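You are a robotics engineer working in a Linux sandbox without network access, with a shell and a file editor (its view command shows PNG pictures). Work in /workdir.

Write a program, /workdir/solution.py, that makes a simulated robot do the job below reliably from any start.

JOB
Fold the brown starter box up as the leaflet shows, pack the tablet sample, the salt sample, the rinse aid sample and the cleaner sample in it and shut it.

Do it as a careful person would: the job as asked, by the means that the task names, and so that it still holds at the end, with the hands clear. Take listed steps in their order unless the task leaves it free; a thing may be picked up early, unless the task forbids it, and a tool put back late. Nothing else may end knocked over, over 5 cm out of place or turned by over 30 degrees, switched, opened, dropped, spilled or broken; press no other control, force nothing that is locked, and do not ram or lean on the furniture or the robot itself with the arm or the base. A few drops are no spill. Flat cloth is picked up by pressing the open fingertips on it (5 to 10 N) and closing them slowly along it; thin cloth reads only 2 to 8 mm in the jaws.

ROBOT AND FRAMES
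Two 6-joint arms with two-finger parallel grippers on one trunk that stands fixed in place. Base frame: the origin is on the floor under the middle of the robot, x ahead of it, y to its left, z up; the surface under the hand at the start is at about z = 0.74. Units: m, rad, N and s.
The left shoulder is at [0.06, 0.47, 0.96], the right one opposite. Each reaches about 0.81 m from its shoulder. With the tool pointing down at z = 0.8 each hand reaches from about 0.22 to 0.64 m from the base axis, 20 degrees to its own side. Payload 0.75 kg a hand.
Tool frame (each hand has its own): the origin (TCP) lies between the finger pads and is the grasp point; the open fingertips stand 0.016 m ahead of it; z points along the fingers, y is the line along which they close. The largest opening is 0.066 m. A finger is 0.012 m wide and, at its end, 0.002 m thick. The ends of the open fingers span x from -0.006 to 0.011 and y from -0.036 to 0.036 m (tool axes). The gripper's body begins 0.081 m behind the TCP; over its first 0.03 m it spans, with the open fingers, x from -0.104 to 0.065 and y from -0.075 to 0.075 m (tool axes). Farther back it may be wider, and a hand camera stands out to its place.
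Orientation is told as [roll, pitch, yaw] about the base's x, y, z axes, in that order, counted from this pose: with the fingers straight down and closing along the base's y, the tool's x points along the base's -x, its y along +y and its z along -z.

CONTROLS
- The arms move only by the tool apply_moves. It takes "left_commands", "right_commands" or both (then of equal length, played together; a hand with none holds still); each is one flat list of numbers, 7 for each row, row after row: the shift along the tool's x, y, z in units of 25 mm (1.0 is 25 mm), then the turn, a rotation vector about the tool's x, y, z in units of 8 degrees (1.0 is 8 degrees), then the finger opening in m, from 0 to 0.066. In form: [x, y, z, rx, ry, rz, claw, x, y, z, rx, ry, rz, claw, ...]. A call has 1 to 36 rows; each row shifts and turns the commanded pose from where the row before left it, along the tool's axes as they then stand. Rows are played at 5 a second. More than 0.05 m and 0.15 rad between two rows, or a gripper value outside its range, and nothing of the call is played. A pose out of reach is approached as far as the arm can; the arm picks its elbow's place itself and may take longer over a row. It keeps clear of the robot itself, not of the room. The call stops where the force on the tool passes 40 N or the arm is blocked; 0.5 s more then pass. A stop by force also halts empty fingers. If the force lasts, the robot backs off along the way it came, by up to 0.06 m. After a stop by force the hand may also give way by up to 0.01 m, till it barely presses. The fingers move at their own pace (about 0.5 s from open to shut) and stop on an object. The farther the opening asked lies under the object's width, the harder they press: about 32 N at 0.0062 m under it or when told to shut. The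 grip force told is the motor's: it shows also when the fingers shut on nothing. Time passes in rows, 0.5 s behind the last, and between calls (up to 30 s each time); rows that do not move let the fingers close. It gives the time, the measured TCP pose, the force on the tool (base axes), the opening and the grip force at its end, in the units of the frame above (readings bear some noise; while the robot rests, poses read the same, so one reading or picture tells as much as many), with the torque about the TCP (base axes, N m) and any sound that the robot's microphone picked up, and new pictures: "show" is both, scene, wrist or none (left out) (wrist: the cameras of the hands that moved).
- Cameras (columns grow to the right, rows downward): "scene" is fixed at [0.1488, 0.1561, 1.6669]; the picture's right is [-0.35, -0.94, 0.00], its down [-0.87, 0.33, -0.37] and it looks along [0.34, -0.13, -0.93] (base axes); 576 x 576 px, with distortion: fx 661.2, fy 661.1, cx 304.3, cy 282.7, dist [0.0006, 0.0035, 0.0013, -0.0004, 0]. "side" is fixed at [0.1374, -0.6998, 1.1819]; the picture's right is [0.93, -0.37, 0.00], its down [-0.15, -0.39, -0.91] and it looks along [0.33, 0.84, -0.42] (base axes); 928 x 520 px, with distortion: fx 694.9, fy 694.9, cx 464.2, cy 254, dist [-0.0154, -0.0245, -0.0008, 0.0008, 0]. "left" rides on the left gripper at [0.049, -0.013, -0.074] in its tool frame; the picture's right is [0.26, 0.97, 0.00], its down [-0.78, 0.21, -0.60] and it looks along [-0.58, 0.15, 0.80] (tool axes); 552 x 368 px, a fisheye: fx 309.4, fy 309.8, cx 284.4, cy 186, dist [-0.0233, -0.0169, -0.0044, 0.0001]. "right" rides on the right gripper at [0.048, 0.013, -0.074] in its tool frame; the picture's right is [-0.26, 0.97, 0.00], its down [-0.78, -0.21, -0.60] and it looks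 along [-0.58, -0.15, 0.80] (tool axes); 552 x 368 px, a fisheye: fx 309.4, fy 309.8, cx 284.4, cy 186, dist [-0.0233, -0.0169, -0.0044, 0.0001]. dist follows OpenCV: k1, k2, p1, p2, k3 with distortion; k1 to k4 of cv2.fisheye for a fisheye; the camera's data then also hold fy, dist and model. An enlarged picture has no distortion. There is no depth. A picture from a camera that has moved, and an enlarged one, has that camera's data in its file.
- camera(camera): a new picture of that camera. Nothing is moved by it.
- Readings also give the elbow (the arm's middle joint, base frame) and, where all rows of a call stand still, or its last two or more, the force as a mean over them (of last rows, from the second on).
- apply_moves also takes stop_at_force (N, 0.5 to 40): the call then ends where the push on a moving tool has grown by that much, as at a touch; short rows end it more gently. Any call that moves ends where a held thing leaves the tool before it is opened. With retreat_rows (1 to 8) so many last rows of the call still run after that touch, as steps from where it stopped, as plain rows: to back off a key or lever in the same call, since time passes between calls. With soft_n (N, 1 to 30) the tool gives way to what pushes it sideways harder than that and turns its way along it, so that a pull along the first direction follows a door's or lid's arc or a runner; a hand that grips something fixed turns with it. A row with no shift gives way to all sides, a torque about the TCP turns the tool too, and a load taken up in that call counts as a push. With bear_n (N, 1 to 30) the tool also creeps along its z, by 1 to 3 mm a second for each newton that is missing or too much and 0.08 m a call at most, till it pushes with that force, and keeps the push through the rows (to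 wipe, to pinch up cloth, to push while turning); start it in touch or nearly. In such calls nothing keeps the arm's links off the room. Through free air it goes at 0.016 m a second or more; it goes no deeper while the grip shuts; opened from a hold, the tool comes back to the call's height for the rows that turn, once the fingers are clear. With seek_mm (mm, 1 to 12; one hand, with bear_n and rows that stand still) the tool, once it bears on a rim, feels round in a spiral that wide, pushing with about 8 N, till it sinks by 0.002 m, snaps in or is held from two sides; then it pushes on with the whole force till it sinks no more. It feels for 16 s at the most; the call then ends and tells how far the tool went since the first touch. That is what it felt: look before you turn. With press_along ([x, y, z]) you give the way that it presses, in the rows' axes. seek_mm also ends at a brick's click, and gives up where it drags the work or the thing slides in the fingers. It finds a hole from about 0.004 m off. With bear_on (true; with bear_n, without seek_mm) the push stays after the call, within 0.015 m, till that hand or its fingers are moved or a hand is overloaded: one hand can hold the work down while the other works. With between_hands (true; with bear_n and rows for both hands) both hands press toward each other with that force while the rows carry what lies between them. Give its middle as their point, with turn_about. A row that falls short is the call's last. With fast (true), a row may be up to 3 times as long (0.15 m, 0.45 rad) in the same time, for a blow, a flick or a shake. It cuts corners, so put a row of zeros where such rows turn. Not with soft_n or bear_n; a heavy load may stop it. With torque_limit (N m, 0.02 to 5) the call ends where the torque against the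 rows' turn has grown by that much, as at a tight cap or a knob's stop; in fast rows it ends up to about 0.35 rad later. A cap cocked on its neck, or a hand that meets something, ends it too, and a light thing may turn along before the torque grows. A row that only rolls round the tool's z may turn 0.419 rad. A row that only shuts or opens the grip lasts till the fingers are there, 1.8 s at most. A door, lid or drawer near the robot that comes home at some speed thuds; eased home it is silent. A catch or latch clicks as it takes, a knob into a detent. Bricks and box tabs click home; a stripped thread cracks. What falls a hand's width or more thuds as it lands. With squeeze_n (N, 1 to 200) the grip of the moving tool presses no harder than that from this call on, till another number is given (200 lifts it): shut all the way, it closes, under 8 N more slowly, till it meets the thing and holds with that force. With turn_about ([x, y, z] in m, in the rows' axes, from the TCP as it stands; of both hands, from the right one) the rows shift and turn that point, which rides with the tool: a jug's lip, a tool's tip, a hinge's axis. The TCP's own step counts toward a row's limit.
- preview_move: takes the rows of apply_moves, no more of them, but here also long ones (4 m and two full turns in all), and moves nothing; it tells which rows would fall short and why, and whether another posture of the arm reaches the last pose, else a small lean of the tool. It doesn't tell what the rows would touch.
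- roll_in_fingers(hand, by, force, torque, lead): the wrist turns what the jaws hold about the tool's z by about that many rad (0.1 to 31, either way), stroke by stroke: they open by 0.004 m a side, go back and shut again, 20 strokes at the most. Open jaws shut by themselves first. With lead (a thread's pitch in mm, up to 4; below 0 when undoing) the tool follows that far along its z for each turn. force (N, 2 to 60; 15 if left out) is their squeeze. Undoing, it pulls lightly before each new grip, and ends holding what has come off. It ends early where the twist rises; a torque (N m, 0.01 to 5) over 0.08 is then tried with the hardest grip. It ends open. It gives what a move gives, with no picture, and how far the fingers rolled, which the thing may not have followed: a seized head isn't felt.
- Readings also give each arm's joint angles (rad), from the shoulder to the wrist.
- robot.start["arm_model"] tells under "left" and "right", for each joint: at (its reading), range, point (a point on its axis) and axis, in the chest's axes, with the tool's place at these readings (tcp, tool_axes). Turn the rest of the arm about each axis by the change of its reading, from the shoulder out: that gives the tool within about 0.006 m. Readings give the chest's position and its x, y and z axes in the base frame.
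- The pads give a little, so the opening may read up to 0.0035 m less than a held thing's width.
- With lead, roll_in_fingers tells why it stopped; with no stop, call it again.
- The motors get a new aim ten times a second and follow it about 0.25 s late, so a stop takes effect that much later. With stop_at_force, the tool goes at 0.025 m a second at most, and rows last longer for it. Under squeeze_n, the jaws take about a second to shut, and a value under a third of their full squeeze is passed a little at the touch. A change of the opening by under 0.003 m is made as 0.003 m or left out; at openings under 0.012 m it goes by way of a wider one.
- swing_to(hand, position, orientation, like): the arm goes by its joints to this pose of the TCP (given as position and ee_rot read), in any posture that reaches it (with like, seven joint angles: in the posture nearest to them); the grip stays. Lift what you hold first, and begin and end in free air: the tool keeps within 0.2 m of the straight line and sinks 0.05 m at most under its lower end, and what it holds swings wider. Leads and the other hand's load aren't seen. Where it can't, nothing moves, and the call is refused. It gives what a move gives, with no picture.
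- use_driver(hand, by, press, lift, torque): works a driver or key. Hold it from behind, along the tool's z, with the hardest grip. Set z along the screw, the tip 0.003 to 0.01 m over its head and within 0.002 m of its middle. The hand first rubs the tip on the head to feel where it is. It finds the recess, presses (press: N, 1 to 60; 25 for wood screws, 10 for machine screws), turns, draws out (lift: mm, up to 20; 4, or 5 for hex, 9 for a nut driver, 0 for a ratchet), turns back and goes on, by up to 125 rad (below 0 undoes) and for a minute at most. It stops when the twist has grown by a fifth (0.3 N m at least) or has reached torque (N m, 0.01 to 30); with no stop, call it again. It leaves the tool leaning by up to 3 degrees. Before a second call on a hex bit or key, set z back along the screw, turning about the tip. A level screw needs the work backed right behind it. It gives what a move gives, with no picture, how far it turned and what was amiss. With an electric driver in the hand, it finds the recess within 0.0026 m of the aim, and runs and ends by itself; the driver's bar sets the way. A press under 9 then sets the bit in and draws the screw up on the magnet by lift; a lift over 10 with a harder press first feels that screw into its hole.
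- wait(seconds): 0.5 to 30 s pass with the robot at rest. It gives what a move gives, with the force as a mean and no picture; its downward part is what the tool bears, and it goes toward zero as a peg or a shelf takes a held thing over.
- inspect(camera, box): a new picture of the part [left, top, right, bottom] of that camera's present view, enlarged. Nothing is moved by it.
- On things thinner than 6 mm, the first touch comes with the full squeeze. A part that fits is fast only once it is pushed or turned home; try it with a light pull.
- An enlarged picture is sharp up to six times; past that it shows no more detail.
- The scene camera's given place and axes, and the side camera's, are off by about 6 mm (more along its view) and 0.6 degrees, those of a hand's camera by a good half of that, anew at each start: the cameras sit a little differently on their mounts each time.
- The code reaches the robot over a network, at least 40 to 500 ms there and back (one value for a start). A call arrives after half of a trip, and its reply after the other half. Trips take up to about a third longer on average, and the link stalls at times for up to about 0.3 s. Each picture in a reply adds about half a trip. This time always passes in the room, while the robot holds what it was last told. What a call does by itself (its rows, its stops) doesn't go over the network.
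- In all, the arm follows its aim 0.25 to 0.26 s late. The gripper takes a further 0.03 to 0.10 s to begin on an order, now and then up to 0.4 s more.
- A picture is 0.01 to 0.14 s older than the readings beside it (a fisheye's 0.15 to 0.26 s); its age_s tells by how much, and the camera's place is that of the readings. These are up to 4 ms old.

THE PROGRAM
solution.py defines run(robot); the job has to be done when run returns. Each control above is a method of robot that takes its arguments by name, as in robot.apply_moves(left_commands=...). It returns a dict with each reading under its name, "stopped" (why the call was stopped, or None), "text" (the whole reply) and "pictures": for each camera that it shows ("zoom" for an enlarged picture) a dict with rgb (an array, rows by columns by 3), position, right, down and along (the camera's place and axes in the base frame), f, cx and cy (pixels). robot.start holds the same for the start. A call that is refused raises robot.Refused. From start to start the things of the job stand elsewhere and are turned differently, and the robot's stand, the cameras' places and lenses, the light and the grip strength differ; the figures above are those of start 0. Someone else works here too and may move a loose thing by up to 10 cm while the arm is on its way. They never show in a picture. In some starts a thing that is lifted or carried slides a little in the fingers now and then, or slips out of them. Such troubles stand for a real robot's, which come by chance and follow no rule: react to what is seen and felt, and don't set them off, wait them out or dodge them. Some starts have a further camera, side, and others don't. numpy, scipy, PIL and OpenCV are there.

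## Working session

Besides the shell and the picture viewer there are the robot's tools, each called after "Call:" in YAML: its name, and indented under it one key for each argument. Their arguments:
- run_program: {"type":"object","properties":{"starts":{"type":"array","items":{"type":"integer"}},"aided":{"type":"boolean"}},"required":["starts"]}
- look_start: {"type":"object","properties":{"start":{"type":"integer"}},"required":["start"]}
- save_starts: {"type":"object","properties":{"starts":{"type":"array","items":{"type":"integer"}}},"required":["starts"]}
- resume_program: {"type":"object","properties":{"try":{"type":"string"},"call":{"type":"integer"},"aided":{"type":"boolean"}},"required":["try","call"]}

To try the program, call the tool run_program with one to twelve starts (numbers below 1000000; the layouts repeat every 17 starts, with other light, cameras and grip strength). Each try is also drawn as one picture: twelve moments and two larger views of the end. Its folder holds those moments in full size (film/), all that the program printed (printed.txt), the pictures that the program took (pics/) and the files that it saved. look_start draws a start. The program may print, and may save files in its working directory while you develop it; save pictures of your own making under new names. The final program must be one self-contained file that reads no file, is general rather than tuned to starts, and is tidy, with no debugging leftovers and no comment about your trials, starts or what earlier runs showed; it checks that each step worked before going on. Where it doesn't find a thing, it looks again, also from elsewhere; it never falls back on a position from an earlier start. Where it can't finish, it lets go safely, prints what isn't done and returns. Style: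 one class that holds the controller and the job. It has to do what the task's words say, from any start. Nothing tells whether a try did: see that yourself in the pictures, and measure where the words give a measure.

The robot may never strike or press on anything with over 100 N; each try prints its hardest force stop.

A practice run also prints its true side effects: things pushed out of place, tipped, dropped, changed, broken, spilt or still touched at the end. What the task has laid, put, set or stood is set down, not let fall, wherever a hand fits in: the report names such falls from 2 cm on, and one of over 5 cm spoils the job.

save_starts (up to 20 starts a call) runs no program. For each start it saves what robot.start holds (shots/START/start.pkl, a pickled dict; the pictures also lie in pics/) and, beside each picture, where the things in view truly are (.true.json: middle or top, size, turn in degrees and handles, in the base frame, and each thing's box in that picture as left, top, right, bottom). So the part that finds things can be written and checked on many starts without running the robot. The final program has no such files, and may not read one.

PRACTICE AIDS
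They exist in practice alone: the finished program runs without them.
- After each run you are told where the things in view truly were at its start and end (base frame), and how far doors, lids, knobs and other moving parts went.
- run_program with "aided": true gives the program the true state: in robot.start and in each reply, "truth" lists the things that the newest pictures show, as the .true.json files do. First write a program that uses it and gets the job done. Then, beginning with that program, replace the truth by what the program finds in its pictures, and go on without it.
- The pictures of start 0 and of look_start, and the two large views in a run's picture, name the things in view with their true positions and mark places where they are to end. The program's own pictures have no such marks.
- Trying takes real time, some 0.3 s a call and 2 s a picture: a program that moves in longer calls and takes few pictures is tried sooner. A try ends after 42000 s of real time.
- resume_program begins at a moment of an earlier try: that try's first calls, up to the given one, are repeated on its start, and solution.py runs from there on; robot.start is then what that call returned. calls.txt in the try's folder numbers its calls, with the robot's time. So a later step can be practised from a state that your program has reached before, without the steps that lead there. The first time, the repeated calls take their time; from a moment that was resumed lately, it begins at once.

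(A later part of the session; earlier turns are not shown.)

```bash
cd /workdir; cat src/40_fold*
```

```text
    # ------------------------------------------------------------------ folding

    def near(self):
        """The sign of the box's x on the side toward the robot."""
        return 1 if np.cos(self.yaw()) < 0 else -1

    def front_hand(self):
        return "left" if self.near() > 0 else "right"

    def lid_hand(self):
        return OTHER[self.front_hand()]

    def angle(self, name):
        return self.estimate[SLOTS[name]][0] / DEG

    def crease(self, name, along):
        """A point on a panel's crease, with the level direction from the panel toward it."""
        _, pivot, axis, _, _ = PANELS[name]
        spot = np.where(np.array(axis) == 0, pivot, along)
        return self.on_box(*spot, CARD / 2), about_z(self.yaw()) @ np.array([-axis[1], axis[0], 0.0]) * -1

    def drag(self, goal, spots):
        """Slide the box to a place (x, y, yaw) with one shut fingertip of each hand."""
        start = self.estimate[SLOTS["box"]].copy()
        change = np.r_[goal[:2] - start[:2], wrap(goal[2] - start[2])]
        press, tools, poses = -UP * 5.0, {}, {hand: [(self.aim[hand], 0.0)] for hand in HANDS}

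        def at(share, spot):
            x, y, yaw = start + change * share
            return np.array([x, y, TABLE]) + about_z(yaw) @ np.array([*spot, CARD + 0.5]) * MM

        for hand, spot in spots.items():
            options, card, arm = [], self.obstacles(), self.arm_points(OTHER[hand], poses[OTHER[hand]][:1])
            for tilt in range(5, 46, 5):
                for roll in range(-90, 91, 45):
                    tool = attitude(self.bearing(hand, at(0.5, spot)), tilt, roll)
                    lacks = self.crowding(hand, self.posture(hand, at(0, spot), tool), 0.0, card, arm)
                    options.append((abs(tilt - 15) / 10 + abs(roll) / 45 + 2 * lacks.sum(), 0,
                                    [(at(share, spot), tool, 0.0, FREE) for share in (0, 1)]))
            _, stops, poses[hand] = self.choose(hand, options)
            point, tools[hand], _, _ = stops[0]
            self.come_down(hand, (point + UP * 0.008, tools[hand], 0.0, FREE))
            self.settle(hand, 1.5 * MM)
            self.play({hand: self.line_track(hand, [(point + UP * 0.002, tools[hand], 0.0, FREE),
                                                    (point, tools[hand], 0.0, press)], 0.003)})
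        offset = {hand: (self.tip(hand) - at(0, spot)) * [1, 1, 0] for hand, spot in spots.items()}
        count = 2 + int(max(np.linalg.norm(at(1, spot) - at(0, spot)) for spot in spots.values()) / 0.005)
        self.play({hand: [(self.posture(hand, at(share, spot) + offset[hand], tools[hand]), 0.0, press)
                          for share in np.linspace(0, 1, count)[1:]] for hand, spot in spots.items()})
        for _ in range(3):
            miss = {hand: (at(1, spot) + offset[hand] - self.tip(hand)) * [1, 1, 0] for hand, spot in spots.items()}
            if max(np.linalg.norm(value) for value in miss.values()) < 0.003:
                break
            self.play({hand: self.line_track(hand, [(self.tip(hand, 0, self.aim[hand]) + miss[hand], tools[hand], 0.0,
                                                     press)], 0.003) for hand in spots})
        self.play({hand: self.line_track(hand, [(self.tip(hand), tools[hand], 0.0, press)], 0.004) for hand in spots})
        self.estimate[SLOTS["box"]] = start + change
        for hand in spots:
            self.withdraw(hand)

    def crack(self, hand, name, along, length, most=30, harder=0.0):
        """Break a flat panel's crease: with one fingertip pressed down inside it, squeeze the panel's edge and tip up."""
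        hinge, inward = self.crease(name, along)
        inside, axis = min(OPEN - length - 0.006, 0.017), np.cross(UP, inward)
        options = []
        for flip in (1, -1):
            for lean in range(-24, 25, 2):
                slant = np.arcsin(straddling(inward, 0, lean, flip)[2] @ unit([4.8, 0, 0.4])) / DEG
                pivot = hinge + inward * inside + UP * (CARD / 2 + 4.8 * abs(np.sin(slant * DEG))) * MM
                options.append((abs(abs(slant + 2) - 8) / 4, flip,
                                [(pivot, straddling(inward, tilt, lean, flip), OPEN - 0.005, FREE) for tilt in (0, -most)]))
        finger, stops, _ = self.choose(hand, options, self.obstacles(self.carried("front") + [name]))
        pivot, level = stops[0][:2]
        skew = 0.0

        def row(height, tip_up, width, inner=0.0, outer=0.0, order=None):
            """The inner and the outer fingertip press down with so many N."""
            tool = turn(axis * tip_up * DEG) @ about_z(skew) @ level
            q = self.posture(hand, pivot + UP * height * MM, tool, finger, width)
            torque = np.cross(tool[:, 1] * finger * width / 2, UP * (outer - inner))
            return q + self.joint_axes(hand, q)[0] @ torque / STIFFNESS, order or width, -UP * (inner + outer)

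        def stand():
            """Aiming from where the hand really stands keeps side loads off the pinched edge."""
            across = self.chain(hand, self.joints(hand))[1][:, 1] * finger
            return self.tip(hand, finger), np.arcsin(across @ axis), self.reply[hand + "_width"]

        self.come_down(hand, (pivot + UP * 0.01, turn(axis * -5 * DEG) @ level, OPEN, FREE), finger)
        self.settle(hand)
        width, press = length + inside - 0.002, self.PRESS + harder
        track = [row(6, -5, OPEN), row(4, -5, OPEN, 0, 0.5), row(2.7, -5, OPEN, 0, 1.5)]
        track += [row(2.5, -5, gap, 0, 1.5) for gap in np.linspace(OPEN, width, 4)[1:]]
        track += [row(1, -4, width, 1, 2), row(0, -3.3, width, 4, 2.5), row(0, -3.1, width, 6, 2.5)]
        self.doubtful = [name]
        self.play({hand: track}, squeeze_n=self.SQUEEZE + harder)
        pivot, skew, width = stand()
        order = width - 0.014
        self.play({hand: [row(0, -3.1, width, press, 2.5, self.width[hand])] * 2
                   + [row(0, -3.1, width - less * MM, press, 2.5, order) for less in (0.5, 1, 1, 1)]})
        tipped = -3.1
        for tip_up in self.STEPS or (-2, 1, 4, 7, 10, *range(14, most + 1, 4)):
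            pivot, skew, width = stand()
            self.play({hand: [row(0, tipped + (tip_up - tipped) * share, width, press, -1.5, order)
                              for share in (0.5, 1)]})
            self.note_crack(hand, tip_up, 0)
            tipped = tip_up
            if self.reply[hand + "_width"] < width - 0.004 and self.reply[hand + "_grip_force"] < 1.5:
                break
        else:
            self.reply = self.robot.wait(seconds=2.5)
        pivot, skew, width = stand()
        self.play({hand: [row(0, tipped, width, 9, 0, order), row(0, tipped, min(width + 0.005, OPEN), 5),
                          row(0, 0.8 * tipped, min(width + 0.01, OPEN), 2.5), row(1, 0.6 * tipped, OPEN),
                          row(3, 0.4 * tipped, OPEN), row(6, 0.2 * tipped, OPEN), row(12, 0, OPEN)]})
        self.estimate[SLOTS[name]] = 20 * DEG
        self.withdraw(hand)

    PRESS, SQUEEZE, STEPS = 14, 11, None

    def note_crack(self, hand, tip_up, goal):
        pass

    @staticmethod
    def swept(inward, angle):
        """Along a panel that is folded by an angle, and the way that it moves on."""
        c, s = np.cos(angle * DEG), np.sin(angle * DEG)
        return UP * s - inward * c, UP * c + inward * s

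    def lifting_stops(self, hinge, inward, edge, tool, width):
        """Stops at which the flat of the outer finger takes a raised edge along till its panel is steep."""
        reach = edge - hinge
        length, first = np.linalg.norm(reach), np.arctan2(reach[2], -reach @ inward) / DEG
        down = unit(tool[:, 2] - np.cross(inward, UP) * (np.cross(inward, UP) @ tool[:, 2]))
        below = min(0.013, (edge[2] - TABLE - 0.002 - abs(tool[2] @ [0.0048, 0, 0.0004])) / -down[2])
        stops = [(edge + down * below - inward * 0.013, tool, width, FREE)]
        for angle in (first, *np.arange(first + 12, 65, 18), max(72, first + 5)):
            outward, forward = self.swept(inward, angle)
            bite = np.interp(angle, (20, 60), (4.5, 1.0))
            stops.append((hinge + outward * length + down * below, tool, width, forward * (angle > first) * 1.5 - outward * bite))
        return stops

    def fold_over(self, hand, name, along, edge, peak, spots, dwell=8.0, width=0.03):
        """Lift a cracked panel by its edge and press it far over, for it to stand up when it has sprung back."""
        hinge, inward = self.crease(name, along)
        radius, options = np.linalg.norm(edge - hinge) - 0.012, []
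        for flip in (1, -1):
            for tilt in (28, 22, 16, 10):
                for lean in range(-40, 41, 4):
                    stops = self.lifting_stops(hinge, inward, edge, straddling(inward, tilt, lean, flip), width)
                    for angle in (*np.arange(95, peak - 5, 22), peak, peak):
                        outward, forward = self.swept(inward, angle)
                        stops.append((hinge + outward * radius - forward * 0.003,
                                      straddling(inward, min(tilt, 15), lean, flip), width, forward * 0.07 / radius))
                    options.append(((28 - tilt) / 3 + abs(lean) / 12, -flip, stops))
        finger, stops, poses = self.choose(hand, options, self.obstacles(self.carried(name)))
        self.hold_down(OTHER[hand], spots, poses)
        self.come_down(hand, stops[0], finger)
        self.settle(hand)
        self.doubtful = self.carried(name)
        self.glide(hand, *stops[1], 0.003, finger)
        self.trace(hand, stops[2:], finger, 0.004)
        self.reply = self.robot.wait(seconds=dwell)
        self.estimate[SLOTS[name]] = 0.58 * peak * DEG
        self.withdraw(hand, UP * 0.025 - inward * 0.02)
        self.withdraw(OTHER[hand])

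    def carried(self, name):
        """A panel and all that hang on it."""
        return [name] + [other for child in FOLDS if PANELS[child][0] == name for other in self.carried(child)]

    def on_panel(self, name, x, y):
        shift, axes = self.panel_frames()[name]
        return shift + axes @ [x * MM, y * MM, 0]

    def fold_ear(self, hand, name, spots, peak=135, dwell=4.0):
        """Turn an ear far round into the box. It is pushed low down, lest its side wall give way instead."""
        sign, end = (1 if name.endswith("+") else -1), (-1 if name.startswith("ear") else 1)
        shift, axes = self.panel_frames()[PANELS[name][0]]
        outward, along = about_z(self.yaw()) @ [sign, 0, 0], about_z(self.yaw()) @ [0, end, 0]
        first, options = self.angle(name), []

        def stop(angle, way, flip, width, force):
            c, s = np.cos(angle * DEG), np.sin(angle * DEG)
            forward = axes @ [0, -end * s, c]
            point = shift + axes @ np.array([sign * 100, end * (68 + 44 * c), 44 * s]) * MM - forward * 0.002
            point[2] = TABLE + np.interp(angle, (first, peak), (19, 10)) * MM
            y = unit(np.cross(way, np.cross(UP, forward))) * flip
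            return point, np.stack([np.cross(y, way), y, way], 1), width, forward * force

        for out in (6, 10, 14):
            for lean in (15, 20, 25, 30, 35):
                way = unit(-UP - outward * np.tan(out * DEG) - along * np.tan(lean * DEG))
                for flip in (1, -1):
                    stops = [stop(first - 16, way, flip, 0.04, 0), stop(first, way, flip, 0.025, 0.3)]
                    stops += [stop(angle, way, flip, 0.016, 0.8) for angle in (*np.linspace(first, peak, 7)[1:], peak)]
                    finger = -1 if stops[1][1][:, 1] @ outward < 0 else 1
                    options.append((abs(out - 10) / 3 + abs(lean - 25) / 5, finger, stops))
        finger, stops, poses = self.choose(hand, options, self.obstacles([name, PANELS[name][0]]))
        self.hold_down(OTHER[hand], spots, poses)
        self.doubtful = self.carried(PANELS[name][0])
        self.come_down(hand, stops[0], finger)
        self.trace(hand, stops[1:], finger, most=3.0)
        self.estimate[SLOTS[name]] = 0.58 * peak * DEG
        self.reply = self.robot.wait(seconds=dwell)
        self.glide(hand, *stops[-4][:2], width=0.02, finger=finger)
        self.withdraw(hand, -stops[-4][1][:, 2] * 0.04)
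        self.withdraw(OTHER[hand])

    def roll_front(self, spots):
        """Roll the wall top and the inner wall over the ears, and squeeze the tabs into their slots.

        The back of the inner finger does the rolling. It lets the front wall lean out a little, so that the wall top
        slides over the ears and draws the sides upright."""
        hand, inward = self.front_hand(), self.crease("front", 0)[1]
        _, y, z = self.in_box(self.on_panel("inner", 0, -165.5))
        way = [(y - 20, z - 12, 28, 48, 0, 0), (-98, 74, 28, 48, 1, 0), (-78, 77, 28, 48, 1.5, 0), (-62, 78, 28, 48, 2, 0),
               (-49, 72, 28, 52, 2, -1), (-41, 62, 25, 56, 1.5, -2), (-38, 51, 20, 58, 0.5, -2.5), (-39, 43, 15, 58, 0.5, -3),
               (-39, 35, 10, 50, 0, -3), (-39, 27, 3, 39, 0, -3), (-40, 19, -5, 37, 0, -2), (-42, 13, -12, 37, 0, -1)]
        options = [(abs(lean) / 12, flip,
                    [(self.on_box(0, y, z), straddling(inward, tilt, lean, flip), width * MM, inward * on + UP * up)
                     for y, z, tilt, width, on, up in way]) for flip in (1, -1) for lean in range(-18, 19, 6)]
        finger, stops, poses = self.choose(hand, options, self.obstacles(self.carried("front")))

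        def clamping(tilt):
            tool = turn(np.cross(inward, UP) * (tilt + 12) * DEG) @ stops[-1][1]
            along = np.cross(inward, UP)
            return self.on_box(0, -73, 47) + unit(tool[:, 2] - along * (along @ tool[:, 2])) * 0.032, tool

        poses.append((self.posture(hand, *clamping(-28), -finger, 0.012), 0.012))
        self.hold_down(OTHER[hand], spots, poses)
        self.doubtful = ["side+", "side-", "ear+", "ear-", *self.carried("front")]
        self.come_down(hand, stops[0], finger)
        self.play({hand: [(self.aim[hand], stops[0][2], FREE)]}, squeeze_n=200)
        clicks = self.clicks
        self.trace(hand, stops[1:], finger)
        for tilt, order in ((-12, 0.03), (-12, 0.025), (-12, 0), (-16, 0), (-20, 0), (-24, 0), (-28, 0), (-12, 0), (0, 0),
                            (-12, 0), (-20, 0), (-28, 0)):
            goal = self.posture(hand, *clamping(tilt), -finger, max(order, self.reply[hand + "_width"]))
            self.play({hand: [(q, order, FREE) for q in np.linspace(self.aim[hand], goal, 4)[[1, 2, 3, 3]]]})
            self.note_clamp(hand, tilt)
            if self.clicks >= clicks + 2:
                break
        self.set_width(hand, 0.035)
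        self.glide(hand, self.on_box(0, -68, 30), clamping(0)[1])
        for name in self.doubtful:
            self.estimate[SLOTS[name]] = 90 * DEG
        self.withdraw(hand)
        self.withdraw(OTHER[hand])

    def note_clamp(self, hand, tilt):
        pass

    # ------------------------------------------------------------------ the lid

    def hold_tray(self):
        """Take a side wall between the jaws, with the hand leaning out of the lid's way."""
        hand, options = self.front_hand(), []
        for name in ("side+", "side-"):
            hinge, inward = self.crease(name, -18)
            for flip in (1, -1):
                for lean in range(-46, 47, 4):
                    tool = straddling(inward, 0, lean, flip)
                    toward_lid = tool[:, 2] @ about_z(self.yaw())[:, 1]
                    if toward_lid > 0.3:
                        options.append((abs(toward_lid - 0.55) * 40, 0, [(hinge + UP * 0.029, tool, 0.03, FREE)]))
        _, stops, poses = self.choose(hand, options, self.obstacles(["side+", "side-"]))
        point, tool, width, _ = stops[0]
        self.come_down(hand, (point + UP * 0.03, tool, width, FREE))
        self.settle(hand)
        self.glide(hand, point)
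        self.set_width(hand, 0.0, squeeze_n=200)
        self.glide(hand, point, push=-UP * 9)
        return poses

    def raise_back(self, top):
        """Lift the lid by a wing, which turns between the pads, till the back wall's crease has given way."""
        hand, options, kept = self.lid_hand(), [], self.estimate.copy()
        arm = self.arm_points(OTHER[hand], self.hold_tray())
        self.doubtful = ["rear+", "rear-", *self.carried("back")]
        for name, sign in (("wing+", 1), ("wing-", -1)):
            path, self.estimate = [], kept.copy()
            for angle in np.linspace(self.angle("back"), top, 8):
                self.estimate[SLOTS["back"]], self.estimate[SLOTS["lid"]] = angle * DEG, 0.2 * angle * DEG
                axes = self.panel_frames()[name][1]
                path.append((self.on_panel(name, sign * 103, 170), axes[:, 0] * -sign, axes[:, 1], axes[:, 2], angle))
            for flip in (1, -1):
                for slip in (0.8, 0.9, 1.0):
                    stops = []
                    for point, root, along, normal, angle in path:
                        lean = (10 + slip * angle) * DEG
                        way = root * np.cos(lean) - along * np.sin(lean)
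                        stops.append((point, np.stack([np.cross(normal * flip, way), normal * flip, way], 1), 0.0, along * 1.0))
                    options.append((abs(slip - 0.8) * 10, 0, stops))
        self.estimate = kept
        _, stops, _ = self.choose(hand, options, None, arm)
        point, tool, _, _ = stops[0]
        self.come_down(hand, (point - tool[:, 2] * 0.03, tool, 0.04, FREE))
        self.settle(hand)
        self.glide(hand, point)
        self.set_width(hand, 0.0, squeeze_n=8)
        self.trace(hand, stops[1:], most=2.0)
        self.reply = self.robot.wait(seconds=4)
        self.trace(hand, [(point, tool, width, FREE) for point, tool, width, _ in stops[-2:-4:-1]], most=1.0)
        self.set_width(hand, 0.04)
        self.withdraw(hand, -stops[-3][1][:, 2] * 0.04)
        self.estimate[SLOTS["back"]] = 0.5 * top * DEG
        self.set_width(OTHER[hand], 0.02)
        self.withdraw(OTHER[hand])

    def on_lid(self, angle, radius, height):
        """A point (mm) beside the lid, when the back wall is upright and the lid folded by an angle; and the way it shuts."""
        hinge, inward = self.crease("back", 0)
        outward, forward = self.swept(inward, 90 + angle)
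        return hinge + UP * 0.045 + (outward * radius - forward * height) * MM, forward

    def lowering_stops(self):
        """One finger pushes the back wall up and the lid far over; the other finger ends behind the back wall."""
        hinge, inward = self.crease("back", 0)
        reach = self.on_panel("lid", 0, 249.5) - hinge
        first = np.arctan2(reach[2], -reach @ inward) / DEG
        options = []
        for flip in (1, -1):
            for lean in range(-24, 25, 6):
                tool = straddling(inward, 48, lean, flip)
                ramp = (inward * np.sin(20 * DEG) - UP * np.cos(20 * DEG)) * 0.028 - inward * 0.003
                stops = [(hinge + reach + ramp - inward * back, tool, 0.02, FREE) for back in (0.025, 0.005)]
                for angle in np.linspace(first, 66, 4)[1:]:
                    outward, forward = self.swept(inward, angle)
                    stops.append((hinge + outward * 0.177 + ramp, tool, 0.02, forward * 0.4 - outward * 0.5))
                outward, forward = self.swept(inward, 82)
                stops.append((hinge + outward * 0.14 - forward * 0.003, tool, 0.03, forward * 0.5))
                for angle, radius in ((10, 82), (22, 64), (35, 54), (47, 48), (57, 48), (64, 48), (64, 48)):
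                    point, forward = self.on_lid(angle, radius, 2.5)
                    stops.append((point, straddling(inward, 44, lean, flip), 0.057, forward * 70 / radius))
                options.append((abs(lean) / 8, flip, stops))
        return self.choose(self.lid_hand(), options)

    def tucking_stops(self, arm):
        """From the top of the front wall round the flap; then one finger on the lid and one bending the flap in."""
        inward = self.crease("front", 0)[1]
        round_flap = [(-67, 48, 55, 0), (-72, 54, 55, 0), (-100, 62, 50, 0), (-95, 125, 35, 0), (-40, 150, 15, 40)]
        tuck = [(48, 25, 66, 0), (62, 25, 66, 0), (67, 25, 66, 0), (67, 32, 50, 0.6), (67, 40, 38, 1.4), (72, 40, 38, 1.4),
                (77.5, 40, 38, 1.4), (78.5, 28, 46, 0), (80, 15, 60, 0), (85, 12, 62, 0), (90, 10, 62, 0)]
        options = []
        for flip in (1, -1):
            for lean in range(-24, 25, 6):
                stops = [(self.on_box(0, y, z), straddling(inward, tilt, lean, flip), width * MM, FREE)
                         for y, z, tilt, width in round_flap]
                for angle, tilt, width, squeeze in tuck:
                    point, forward = self.on_lid(angle, 98, 2)
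                    stops.append((point, straddling(inward, tilt - 90 + max(angle, 67), lean, flip), width * MM,
                                  forward * 0.6 * (angle > 62) + inward * squeeze))
                options.append((abs(lean) / 6, flip, stops))
        return self.choose(self.front_hand(), options, None, arm)

    def shut_lid(self):
        """Fold the lid down, tuck the springy flap in behind the front wall, and press the lid home."""
        front, rear, inward = self.front_hand(), self.lid_hand(), self.crease("front", 0)[1]
        pusher, lowering, poses = self.lowering_stops()
        finger, stops, _ = self.tucking_stops(self.arm_points(rear, poses[-1:]))
        point, tool, _, _ = stops[0]
        self.come_down(front, (point + UP * 0.008, tool, 0.0, FREE))
        self.settle(front)
        self.play({front: self.line_track(front, [(point + UP * 0.001, tool, 0.0, FREE), (point, tool, 0.0, -UP * 2),
                                                  (point, tool, 0.0, -UP * 5)], 0.003)})
        self.doubtful = ["rear+", "rear-", *self.carried("back")]
        self.come_down(rear, lowering[0], pusher)
        self.trace(rear, lowering[1:], pusher, most=2.0)
        self.play({front: self.line_track(front, stops[:2], 0.002, finger)})
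        self.note_step()
        self.play({front: self.line_track(front, stops[2:6], 0.012, finger)})
        self.settle(front)
        self.note_step()
        self.note_lid()
        self.trace(front, stops[6:], finger, 0.004, most=2.5)
        self.estimate[SLOTS["back"]] = self.estimate[SLOTS["lid"]] = self.estimate[SLOTS["flap"]] = 90 * DEG
        self.reply = self.robot.wait(seconds=8)
        self.withdraw(rear, UP * 0.01 + inward * 0.015)
        self.withdraw(front)

    def note_step(self):
        pass

    def note_lid(self):
        pass
```

```bash
cd /workdir; cat src/60_job* src/50_pack*
```

```text
    # ------------------------------------------------------------------ the job

    def check(self):
        """See from above and from both hands where the box lies now and how its doubtful panels stand."""
        card = self.footprint()
        middle = (card.min(0) + card.max(0)) / 2
        views = [self.look("scene", middle, 2 * np.linalg.norm(card - middle, axis=1).max() + 0.06)]
        frames = self.panel_frames()
        centres = [frames[name][0] + frames[name][1] @ self.grids[name].mean(0) for name in self.doubtful]
        for hand in HANDS if centres else ():
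            views.append(self.glance(hand, (np.mean(centres, 0) + self.on_box(0, 0, 0) * 0.4) / 1.4))
        self.fit_box(views, self.doubtful)
        self.doubtful = []

    def fit_box(self, views, names):
        pass

    def attempt(self, what):
        """How often something has been tried before; it counts as tried once more."""
        self.tries[what] += 1
        return self.tries[what] - 1

    def persist(self, what, done, act, *details, moves=9):
        """Make one move after another, with a look after each, till the step is seen to be done."""
        for _ in range(moves):
            if done():
                return
            try:
                act(*details)
            except (Setback, self.robot.Refused) as setback:
                print(f"{what}: {setback}")
                self.back_off()
            self.check()
        if not done():
            raise Unfinished(what)

    def bring(self, x, y, front_room, lid_room):
        """Slide the box square to the robot and near x, y (y toward its front), keeping some room beyond both ends.

        Tells whether it had to be moved."""
        side, place = self.near(), self.estimate[SLOTS["box"]]
        beside = side * self.clutter[np.abs(self.clutter[:, 0] - x) < 0.14, 1]
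        low, high = beside[beside < -0.1].max(initial=-1) + lid_room, beside[beside > 0.1].min(initial=1) - front_room
        low, high = min(low, (low + high) / 2), max(high, (low + high) / 2)
        goal = np.array([x, side * np.clip(y, low, high), np.pi * (side > 0)])
        if (abs(place[0] - x) < 0.012 and abs(place[1] - goal[1]) < 0.025 and abs(wrap(place[2] - goal[2])) < 5 * DEG
                and low - 0.01 < side * place[1] < high + 0.01):
            return False
        self.drag(goal, {self.front_hand(): (0, -90 if self.angle("front") < 5 else 10), self.lid_hand(): (0, 175)})
        return True

    def raise_side(self, name, x):
        sign, hand = (1 if name.endswith("+") else -1), self.front_hand()
        if self.bring(x, 0.01, 0.185 if x < 0.37 else 0.22, 0.3):
            return
        if self.angle(name) < 12:
            return self.crack(hand, name, -35, 0.045, harder=min(self.attempt(("crack", name)), 3))
        spots = [(abs(y + 10) / 8 + abs(x - 30) / 30, (-sign * x, y)) for x in (0, 25) for y in (-20, 0, 20, 40)]
        self.fold_over(hand, name, -35, self.on_panel(name, sign * 136.5, -35),
                       min(155 + 8 * self.attempt(("fold", name)), 175), spots)

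    def turn_ear(self, name):
        hand, end = (self.front_hand(), -1) if name.startswith("ear") else (self.lid_hand(), 1)
        if not self.bring(0.395, 0.01, 0.22, 0.3):
            spots = [(abs(y) / 20 + abs(x) / 30, (x, -end * y)) for x in (-25, 0, 25) for y in (0, 20, 40)]
            self.fold_ear(hand, name, spots, min(135 + 8 * self.attempt(("fold", name)), 155))

    def close_front(self):
        hand = self.front_hand()
        if self.angle("front") < 30 and self.bring(0.395, 0.01, 0.22, 0.3):
            return
        if self.on_panel("inner", 0, -165.5)[2] < TABLE + 0.0095:
            self.crack(hand, "inner", 0, 0.042, 36, min(self.attempt(("crack", "inner")), 3))
        elif self.angle("front") < 30:
            self.fold_over(hand, "front", 0, self.on_panel("inner", 0, -165.5), 100,
                           [(abs(y + 10) / 8, (0, y)) for y in range(-10, 31, 10)], 4)
        else:
            self.roll_front([(abs(y - 40) / 8 + abs(x) / 10, (x, y)) for x in (-15, 0, 15) for y in (40, 50, 58)])

    def raise_wing(self, name, x):
        sign, hand = (1 if name.endswith("+") else -1), self.lid_hand()
        if self.bring(x, 0.07, 0.095, 0.335):
            return
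        if self.angle(name) < 12:
            return self.crack(hand, name, 196, 0.0375, harder=min(self.attempt(("crack", name)), 3))
        spots = [(abs(x - 20) / 10 + abs(y - 170) / 15, (-sign * x, y)) for x in (-20, 0, 25, 50) for y in range(130, 176, 15)]
        self.fold_over(hand, name, 196, self.on_panel(name, sign * 124.5, 196),
                       min(163 + 8 * self.attempt(("fold", name)), 180), spots)

    def raise_flap(self):
        """The flap is left short of square: its spring against the front wall is what holds the lid shut."""
        hand = self.lid_hand()
        if self.bring(0.385, 0.055, 0.095, 0.335):
            return
        if self.angle("flap") < 12:
            return self.crack(hand, "flap", 0, 0.0365, harder=min(self.attempt(("crack", "flap")), 3))
        spots = [(abs(x) / 10 + abs(y - 180) / 15, (x, y)) for x in (-25, 0, 25) for y in range(130, 176, 15)]
        self.fold_over(hand, "flap", 0, self.on_panel("flap", 0, 286), 115 + 8 * self.attempt(("fold", "flap")), spots, 4)

    def pack_sample(self, name):
        try:
            if name in self.samples:
                self.pack(name)
        except (Setback, self.robot.Refused) as setback:
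            print(f"packing the {name} sample: {setback}")
            self.back_off()
        self.find_sample(name)

    def close_lid(self):
        if self.angle("back") < 22:
            self.raise_back(70)
        else:
            self.shut_lid()

    def survey_table(self):
        for name in SAMPLES:
            self.find_sample(name)
        self.map_clutter(self.look("scene"))

    def fold_tray(self):
        near, far = ("+", "-")[::self.near()]
        for name, x in (("side" + far, 0.345), ("side" + near, 0.395)):
            self.persist("raising the side walls", lambda: self.angle(name) > 80, self.raise_side, name, x)
        for name in ("ear" + far, "ear" + near, "rear" + far, "rear" + near):
            self.persist("turning the ears in", lambda: self.angle(name) > 62, self.turn_ear, name)
        self.persist("rolling the front wall over",
                     lambda: self.angle("front") > 80 and self.angle("top") + self.angle("inner") > 170, self.close_front)

    def fold_lid(self):
        near, far = ("+", "-")[::self.near()]
        for name, x in (("wing" + near, 0.4), ("wing" + far, 0.365)):
            self.persist("raising the lid's wings", lambda: self.angle(name) > 89, self.raise_wing, name, x)
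        self.persist("raising the lid's flap", lambda: self.angle("flap") > 50, self.raise_flap)

    def fill(self):
        self.survey_table()
        for name in list(SAMPLES) * 2:
            self.find_sample(name)
            self.persist(f"packing the {name} sample", lambda: self.is_packed(name), self.pack_sample, name)

    def shut(self):
        self.persist("shutting the lid", lambda: self.angle("back") + self.angle("lid") > 172, self.close_lid, moves=5)

    def work(self):
        self.calibrate()
        self.survey_table()
        self.fold_tray()
        self.fold_lid()
        self.fill()
        self.shut()

    # ------------------------------------------------------------------ packing

    def obstacles(self, skip=()):
        """Points on the card, on the samples and on all else that stands about, but for the named."""
        points = [self.card_points(skip), self.clutter]
        for name, (place, size) in self.samples.items():
            if name not in skip:
                corners = self.block(place, size)[1::2]
                points += [np.linspace(a, b, 8) for a in corners for b in corners]
        return np.vstack(points)

    def find_sample(self, name):
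        """Look for a sample from above, and failing that with the hands' cameras; tells whether it was found."""
        def views():
            if name in self.samples:
                yield self.look("scene", np.r_[self.samples[name][0][:2], TABLE], 0.34)
            yield self.look("scene")
            for y in (0.15, -0.15, 0.0, 0.3, -0.3):
                for x in (0.6, 0.42):
                    yield self.glance("left" if y >= 0 else "right", np.array([x, y, TABLE]))

        for view in views():
            quality, place, size = self.spot_sample(view, name)
            if quality > 0.72:
                self.samples[name] = place, size
                return True
        self.samples.pop(name, None)
        return False

    def glance(self, hand, point, distance=0.29, veer=0):
        """A view of a point from a hand's camera, above all that stands up."""
        top = self.card_points()[:, 2].max(initial=TABLE + 0.05) + 0.045
        for tilt in range(20, 61, 5):
            tool = attitude(self.bearing(hand, point) + veer, tilt)
            sight = tool @ [-np.sin(17 * DEG), 0, np.cos(17 * DEG)]
            tip = point - sight * distance + tool @ (FINGERTIP - self.mount[hand][0])
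            q = self.posture(hand, tip - sight * max(0, top - tip[2]) / -sight[2], tool)
            if self.in_range(q) and q[2] > 0.65:
                break
        self.set_width(hand, OPEN)
        self.swing(hand, q)
        self.reply = self.robot.wait(seconds=0.5)
        view = self.look(hand)
        self.park(hand)
        return view

    def is_packed(self, name):
        """Whether a sample was last seen on the box's floor, clear of where the wings and the flap come down."""
        if name not in self.samples:
            return False
        corners = np.array([self.in_box(corner) for corner in self.block(*self.samples[name])])
        return bool(np.all(np.abs(corners[:, :2] - [0, 1]) < [79, 58]))

    def carrying_stops(self, name, hand):
        """Ways to take a sample by its long sides and lay it in its berth; the hand leans along it to reach farther."""
        (place, size), (x, y, bearing) = self.samples[name], SAMPLES[name][2]
        start, end = np.r_[place[:2], TABLE + self.floor_at(place)], self.on_box(x, y, CARD)
        grip, options = size[1] * MM, []
        gap = min(grip + 0.024, OPEN) if self.floor_at(place) == 0 else grip + 0.012
        for heading in np.arange(-2, 3) * 180 + place[2] / DEG:
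            for last in np.arange(-3, 4) * 180 + self.yaw() / DEG + bearing:
                if abs(heading - self.bearing(hand, start)) > 135 or abs(last - self.bearing(hand, end)) > 135:
                    continue
                for tilt in range(-10, 36, 5):
                    for lean in (-10, -5, 0, 5, 10):
                        for ease in {0, lean}:
                            rise = UP * (0.004 + abs(np.sin(lean * DEG)) * grip / 2)
                            first, final = attitude(heading, tilt) @ about_x(lean * DEG), attitude(last, tilt) @ about_x(ease * DEG)
                            options.append((abs(tilt - 5) / 5 + abs(lean) / 2 + abs(ease) / 4 + abs(last - heading) / 60, 0,
                                            [(start + rise, first, gap, FREE), (end + rise, final, grip + 0.01, FREE)]))
        return self.rate(hand, options, self.obstacles([name]))

    def pull_sample(self, name, hand):
        """Draw a sample nearer with two fingertips on its top, turning it to point toward the shoulder."""
        place, size = self.samples[name]
        top = np.r_[place[:2], TABLE + (size[2] + 2) * MM]
        bearing, others = self.bearing(hand, top), cKDTree(np.vstack([self.obstacles([name]), self.footprint()])[:, :2])
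        swing = np.clip(wrap(2 * (bearing * DEG - place[2])) / 2 / DEG, -50, 50)
        options = []
        for veer in range(-45, 46, 15):
            way = about_z((bearing + veer) * DEG)[:, 0]
            for length in (0.015, 0.03, 0.045, 0.06, 0.075):
                lack = max(0, 0.048 - others.query(np.linspace(top - way * 0.01, top - way * length, 5)[:, :2])[0].min())
                far = max(0, np.linalg.norm((top - way * length - SHOULDER[hand])[:2]) - 0.61)
                for tilt in (25, 35, 45):
                    across = abs(np.sin((bearing - swing / 2) * DEG - place[2]))
                    width = min((size[1] - 12) / max(np.sqrt(1 - across ** 2), 0.1), (size[0] - 14) / max(across, 0.1)) * MM
                    options.append((lack * 3000 + far * 300 + tilt / 10, 0,
                                    [(top - way * length * share, attitude(bearing + swing * (share - 0.5), tilt), width, FREE)
                                     for share in (0, 1)]))
        _, ((point, tool, width, _), (goal, turned, _, _)), _ = self.choose(hand, options, self.obstacles([name]))
        self.come_down(hand, (point + UP * 0.01, tool, width, FREE))
        self.settle(hand, 1.5 * MM)
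        self.play({hand: self.line_track(hand, [(point + UP * 0.002, tool, width, FREE), (point, tool, width, -UP * 3),
                                                (goal, turned, width, -UP * 3)], 0.003)})
        self.withdraw(hand)

    def footprint(self):
        return np.vstack([shift + self.grids[name] @ axes.T for name, (shift, axes) in self.panel_frames().items()])

    def holds(self, hand, size):
        return -5 * MM < self.reply[hand + "_width"] - size[1] * MM < 6 * MM

    def pack(self, name):
        """Lay a sample in its berth, or bring it within better reach."""
        plans = {hand: self.carrying_stops(name, hand) for hand in HANDS}
        hand = min(HANDS, key=lambda hand: plans[hand][0])
        if plans[hand][0] > 22:
            place = np.r_[self.samples[name][0][:2], TABLE]
            return self.pull_sample(name, min(HANDS, key=lambda hand: np.linalg.norm(place - SHOULDER[hand])))
        (point, tool, gap, _), (end, final, loose, _) = plans[hand][2]
        place, size = self.samples[name]
        self.come_down(hand, (point + UP * 0.012 - tool[:, 2] * 0.035, tool, gap, FREE))
        self.settle(hand, 1.5 * MM)
        self.reply = self.robot.wait(seconds=0.5)
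        quality, seen, _ = self.spot_sample(self.look(hand), name, place)
        self.note_seen(name, quality, seen)
        if quality < 0.6 or np.linalg.norm(seen[:2] - place[:2]) > 0.015 or abs(wrap(2 * (seen[2] - place[2]))) > 24 * DEG:
            raise Setback(f"the {name} sample is no longer where it was")
        point = point + np.r_[seen[:2] - place[:2], 0]
        self.play({hand: self.line_track(hand, [(point + UP * 0.02, tool, gap, FREE), (point, tool, gap, FREE)], 0.006)})
        self.settle(hand, 1.5 * MM, 2)
        self.set_width(hand, 0.0, squeeze_n=7)
        self.reply = self.robot.wait(seconds=0.5)
        if not self.holds(hand, size):
            raise Setback(f"the {name} sample was missed")
        inside = np.clip(self.in_box(point)[:2], (-140, -120), (140, 290))
        outside = self.on_box(*inside, 0) * [1, 1, 0] + UP * point[2]
        way = [(point + UP * 0.026, tool), (outside + UP * 0.026, tool), (outside + UP * 0.054, tool), (end + UP * 0.051, final)]
        self.play({hand: self.line_track(hand, [(spot, axes, 0.0, FREE) for spot, axes in way], 0.012)}, True)
        self.glide(hand, end + UP * 0.025, step=0.008, carrying=True)
        self.settle(hand, 2 * MM, 2)
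        self.play({hand: self.line_track(hand, [(end + UP * 0.003, final, 0.0, FREE), (end, final, 0.0, -UP * 1.5)], 0.004)})
        self.set_width(hand, loose)
        self.samples[name] = np.r_[end[:2], np.arctan2(final[1, 1], final[0, 1]) + np.pi / 2], size
        self.withdraw(hand, -final[:, 2] * 0.02)

    def note_seen(self, name, quality, seen):
        pass
```

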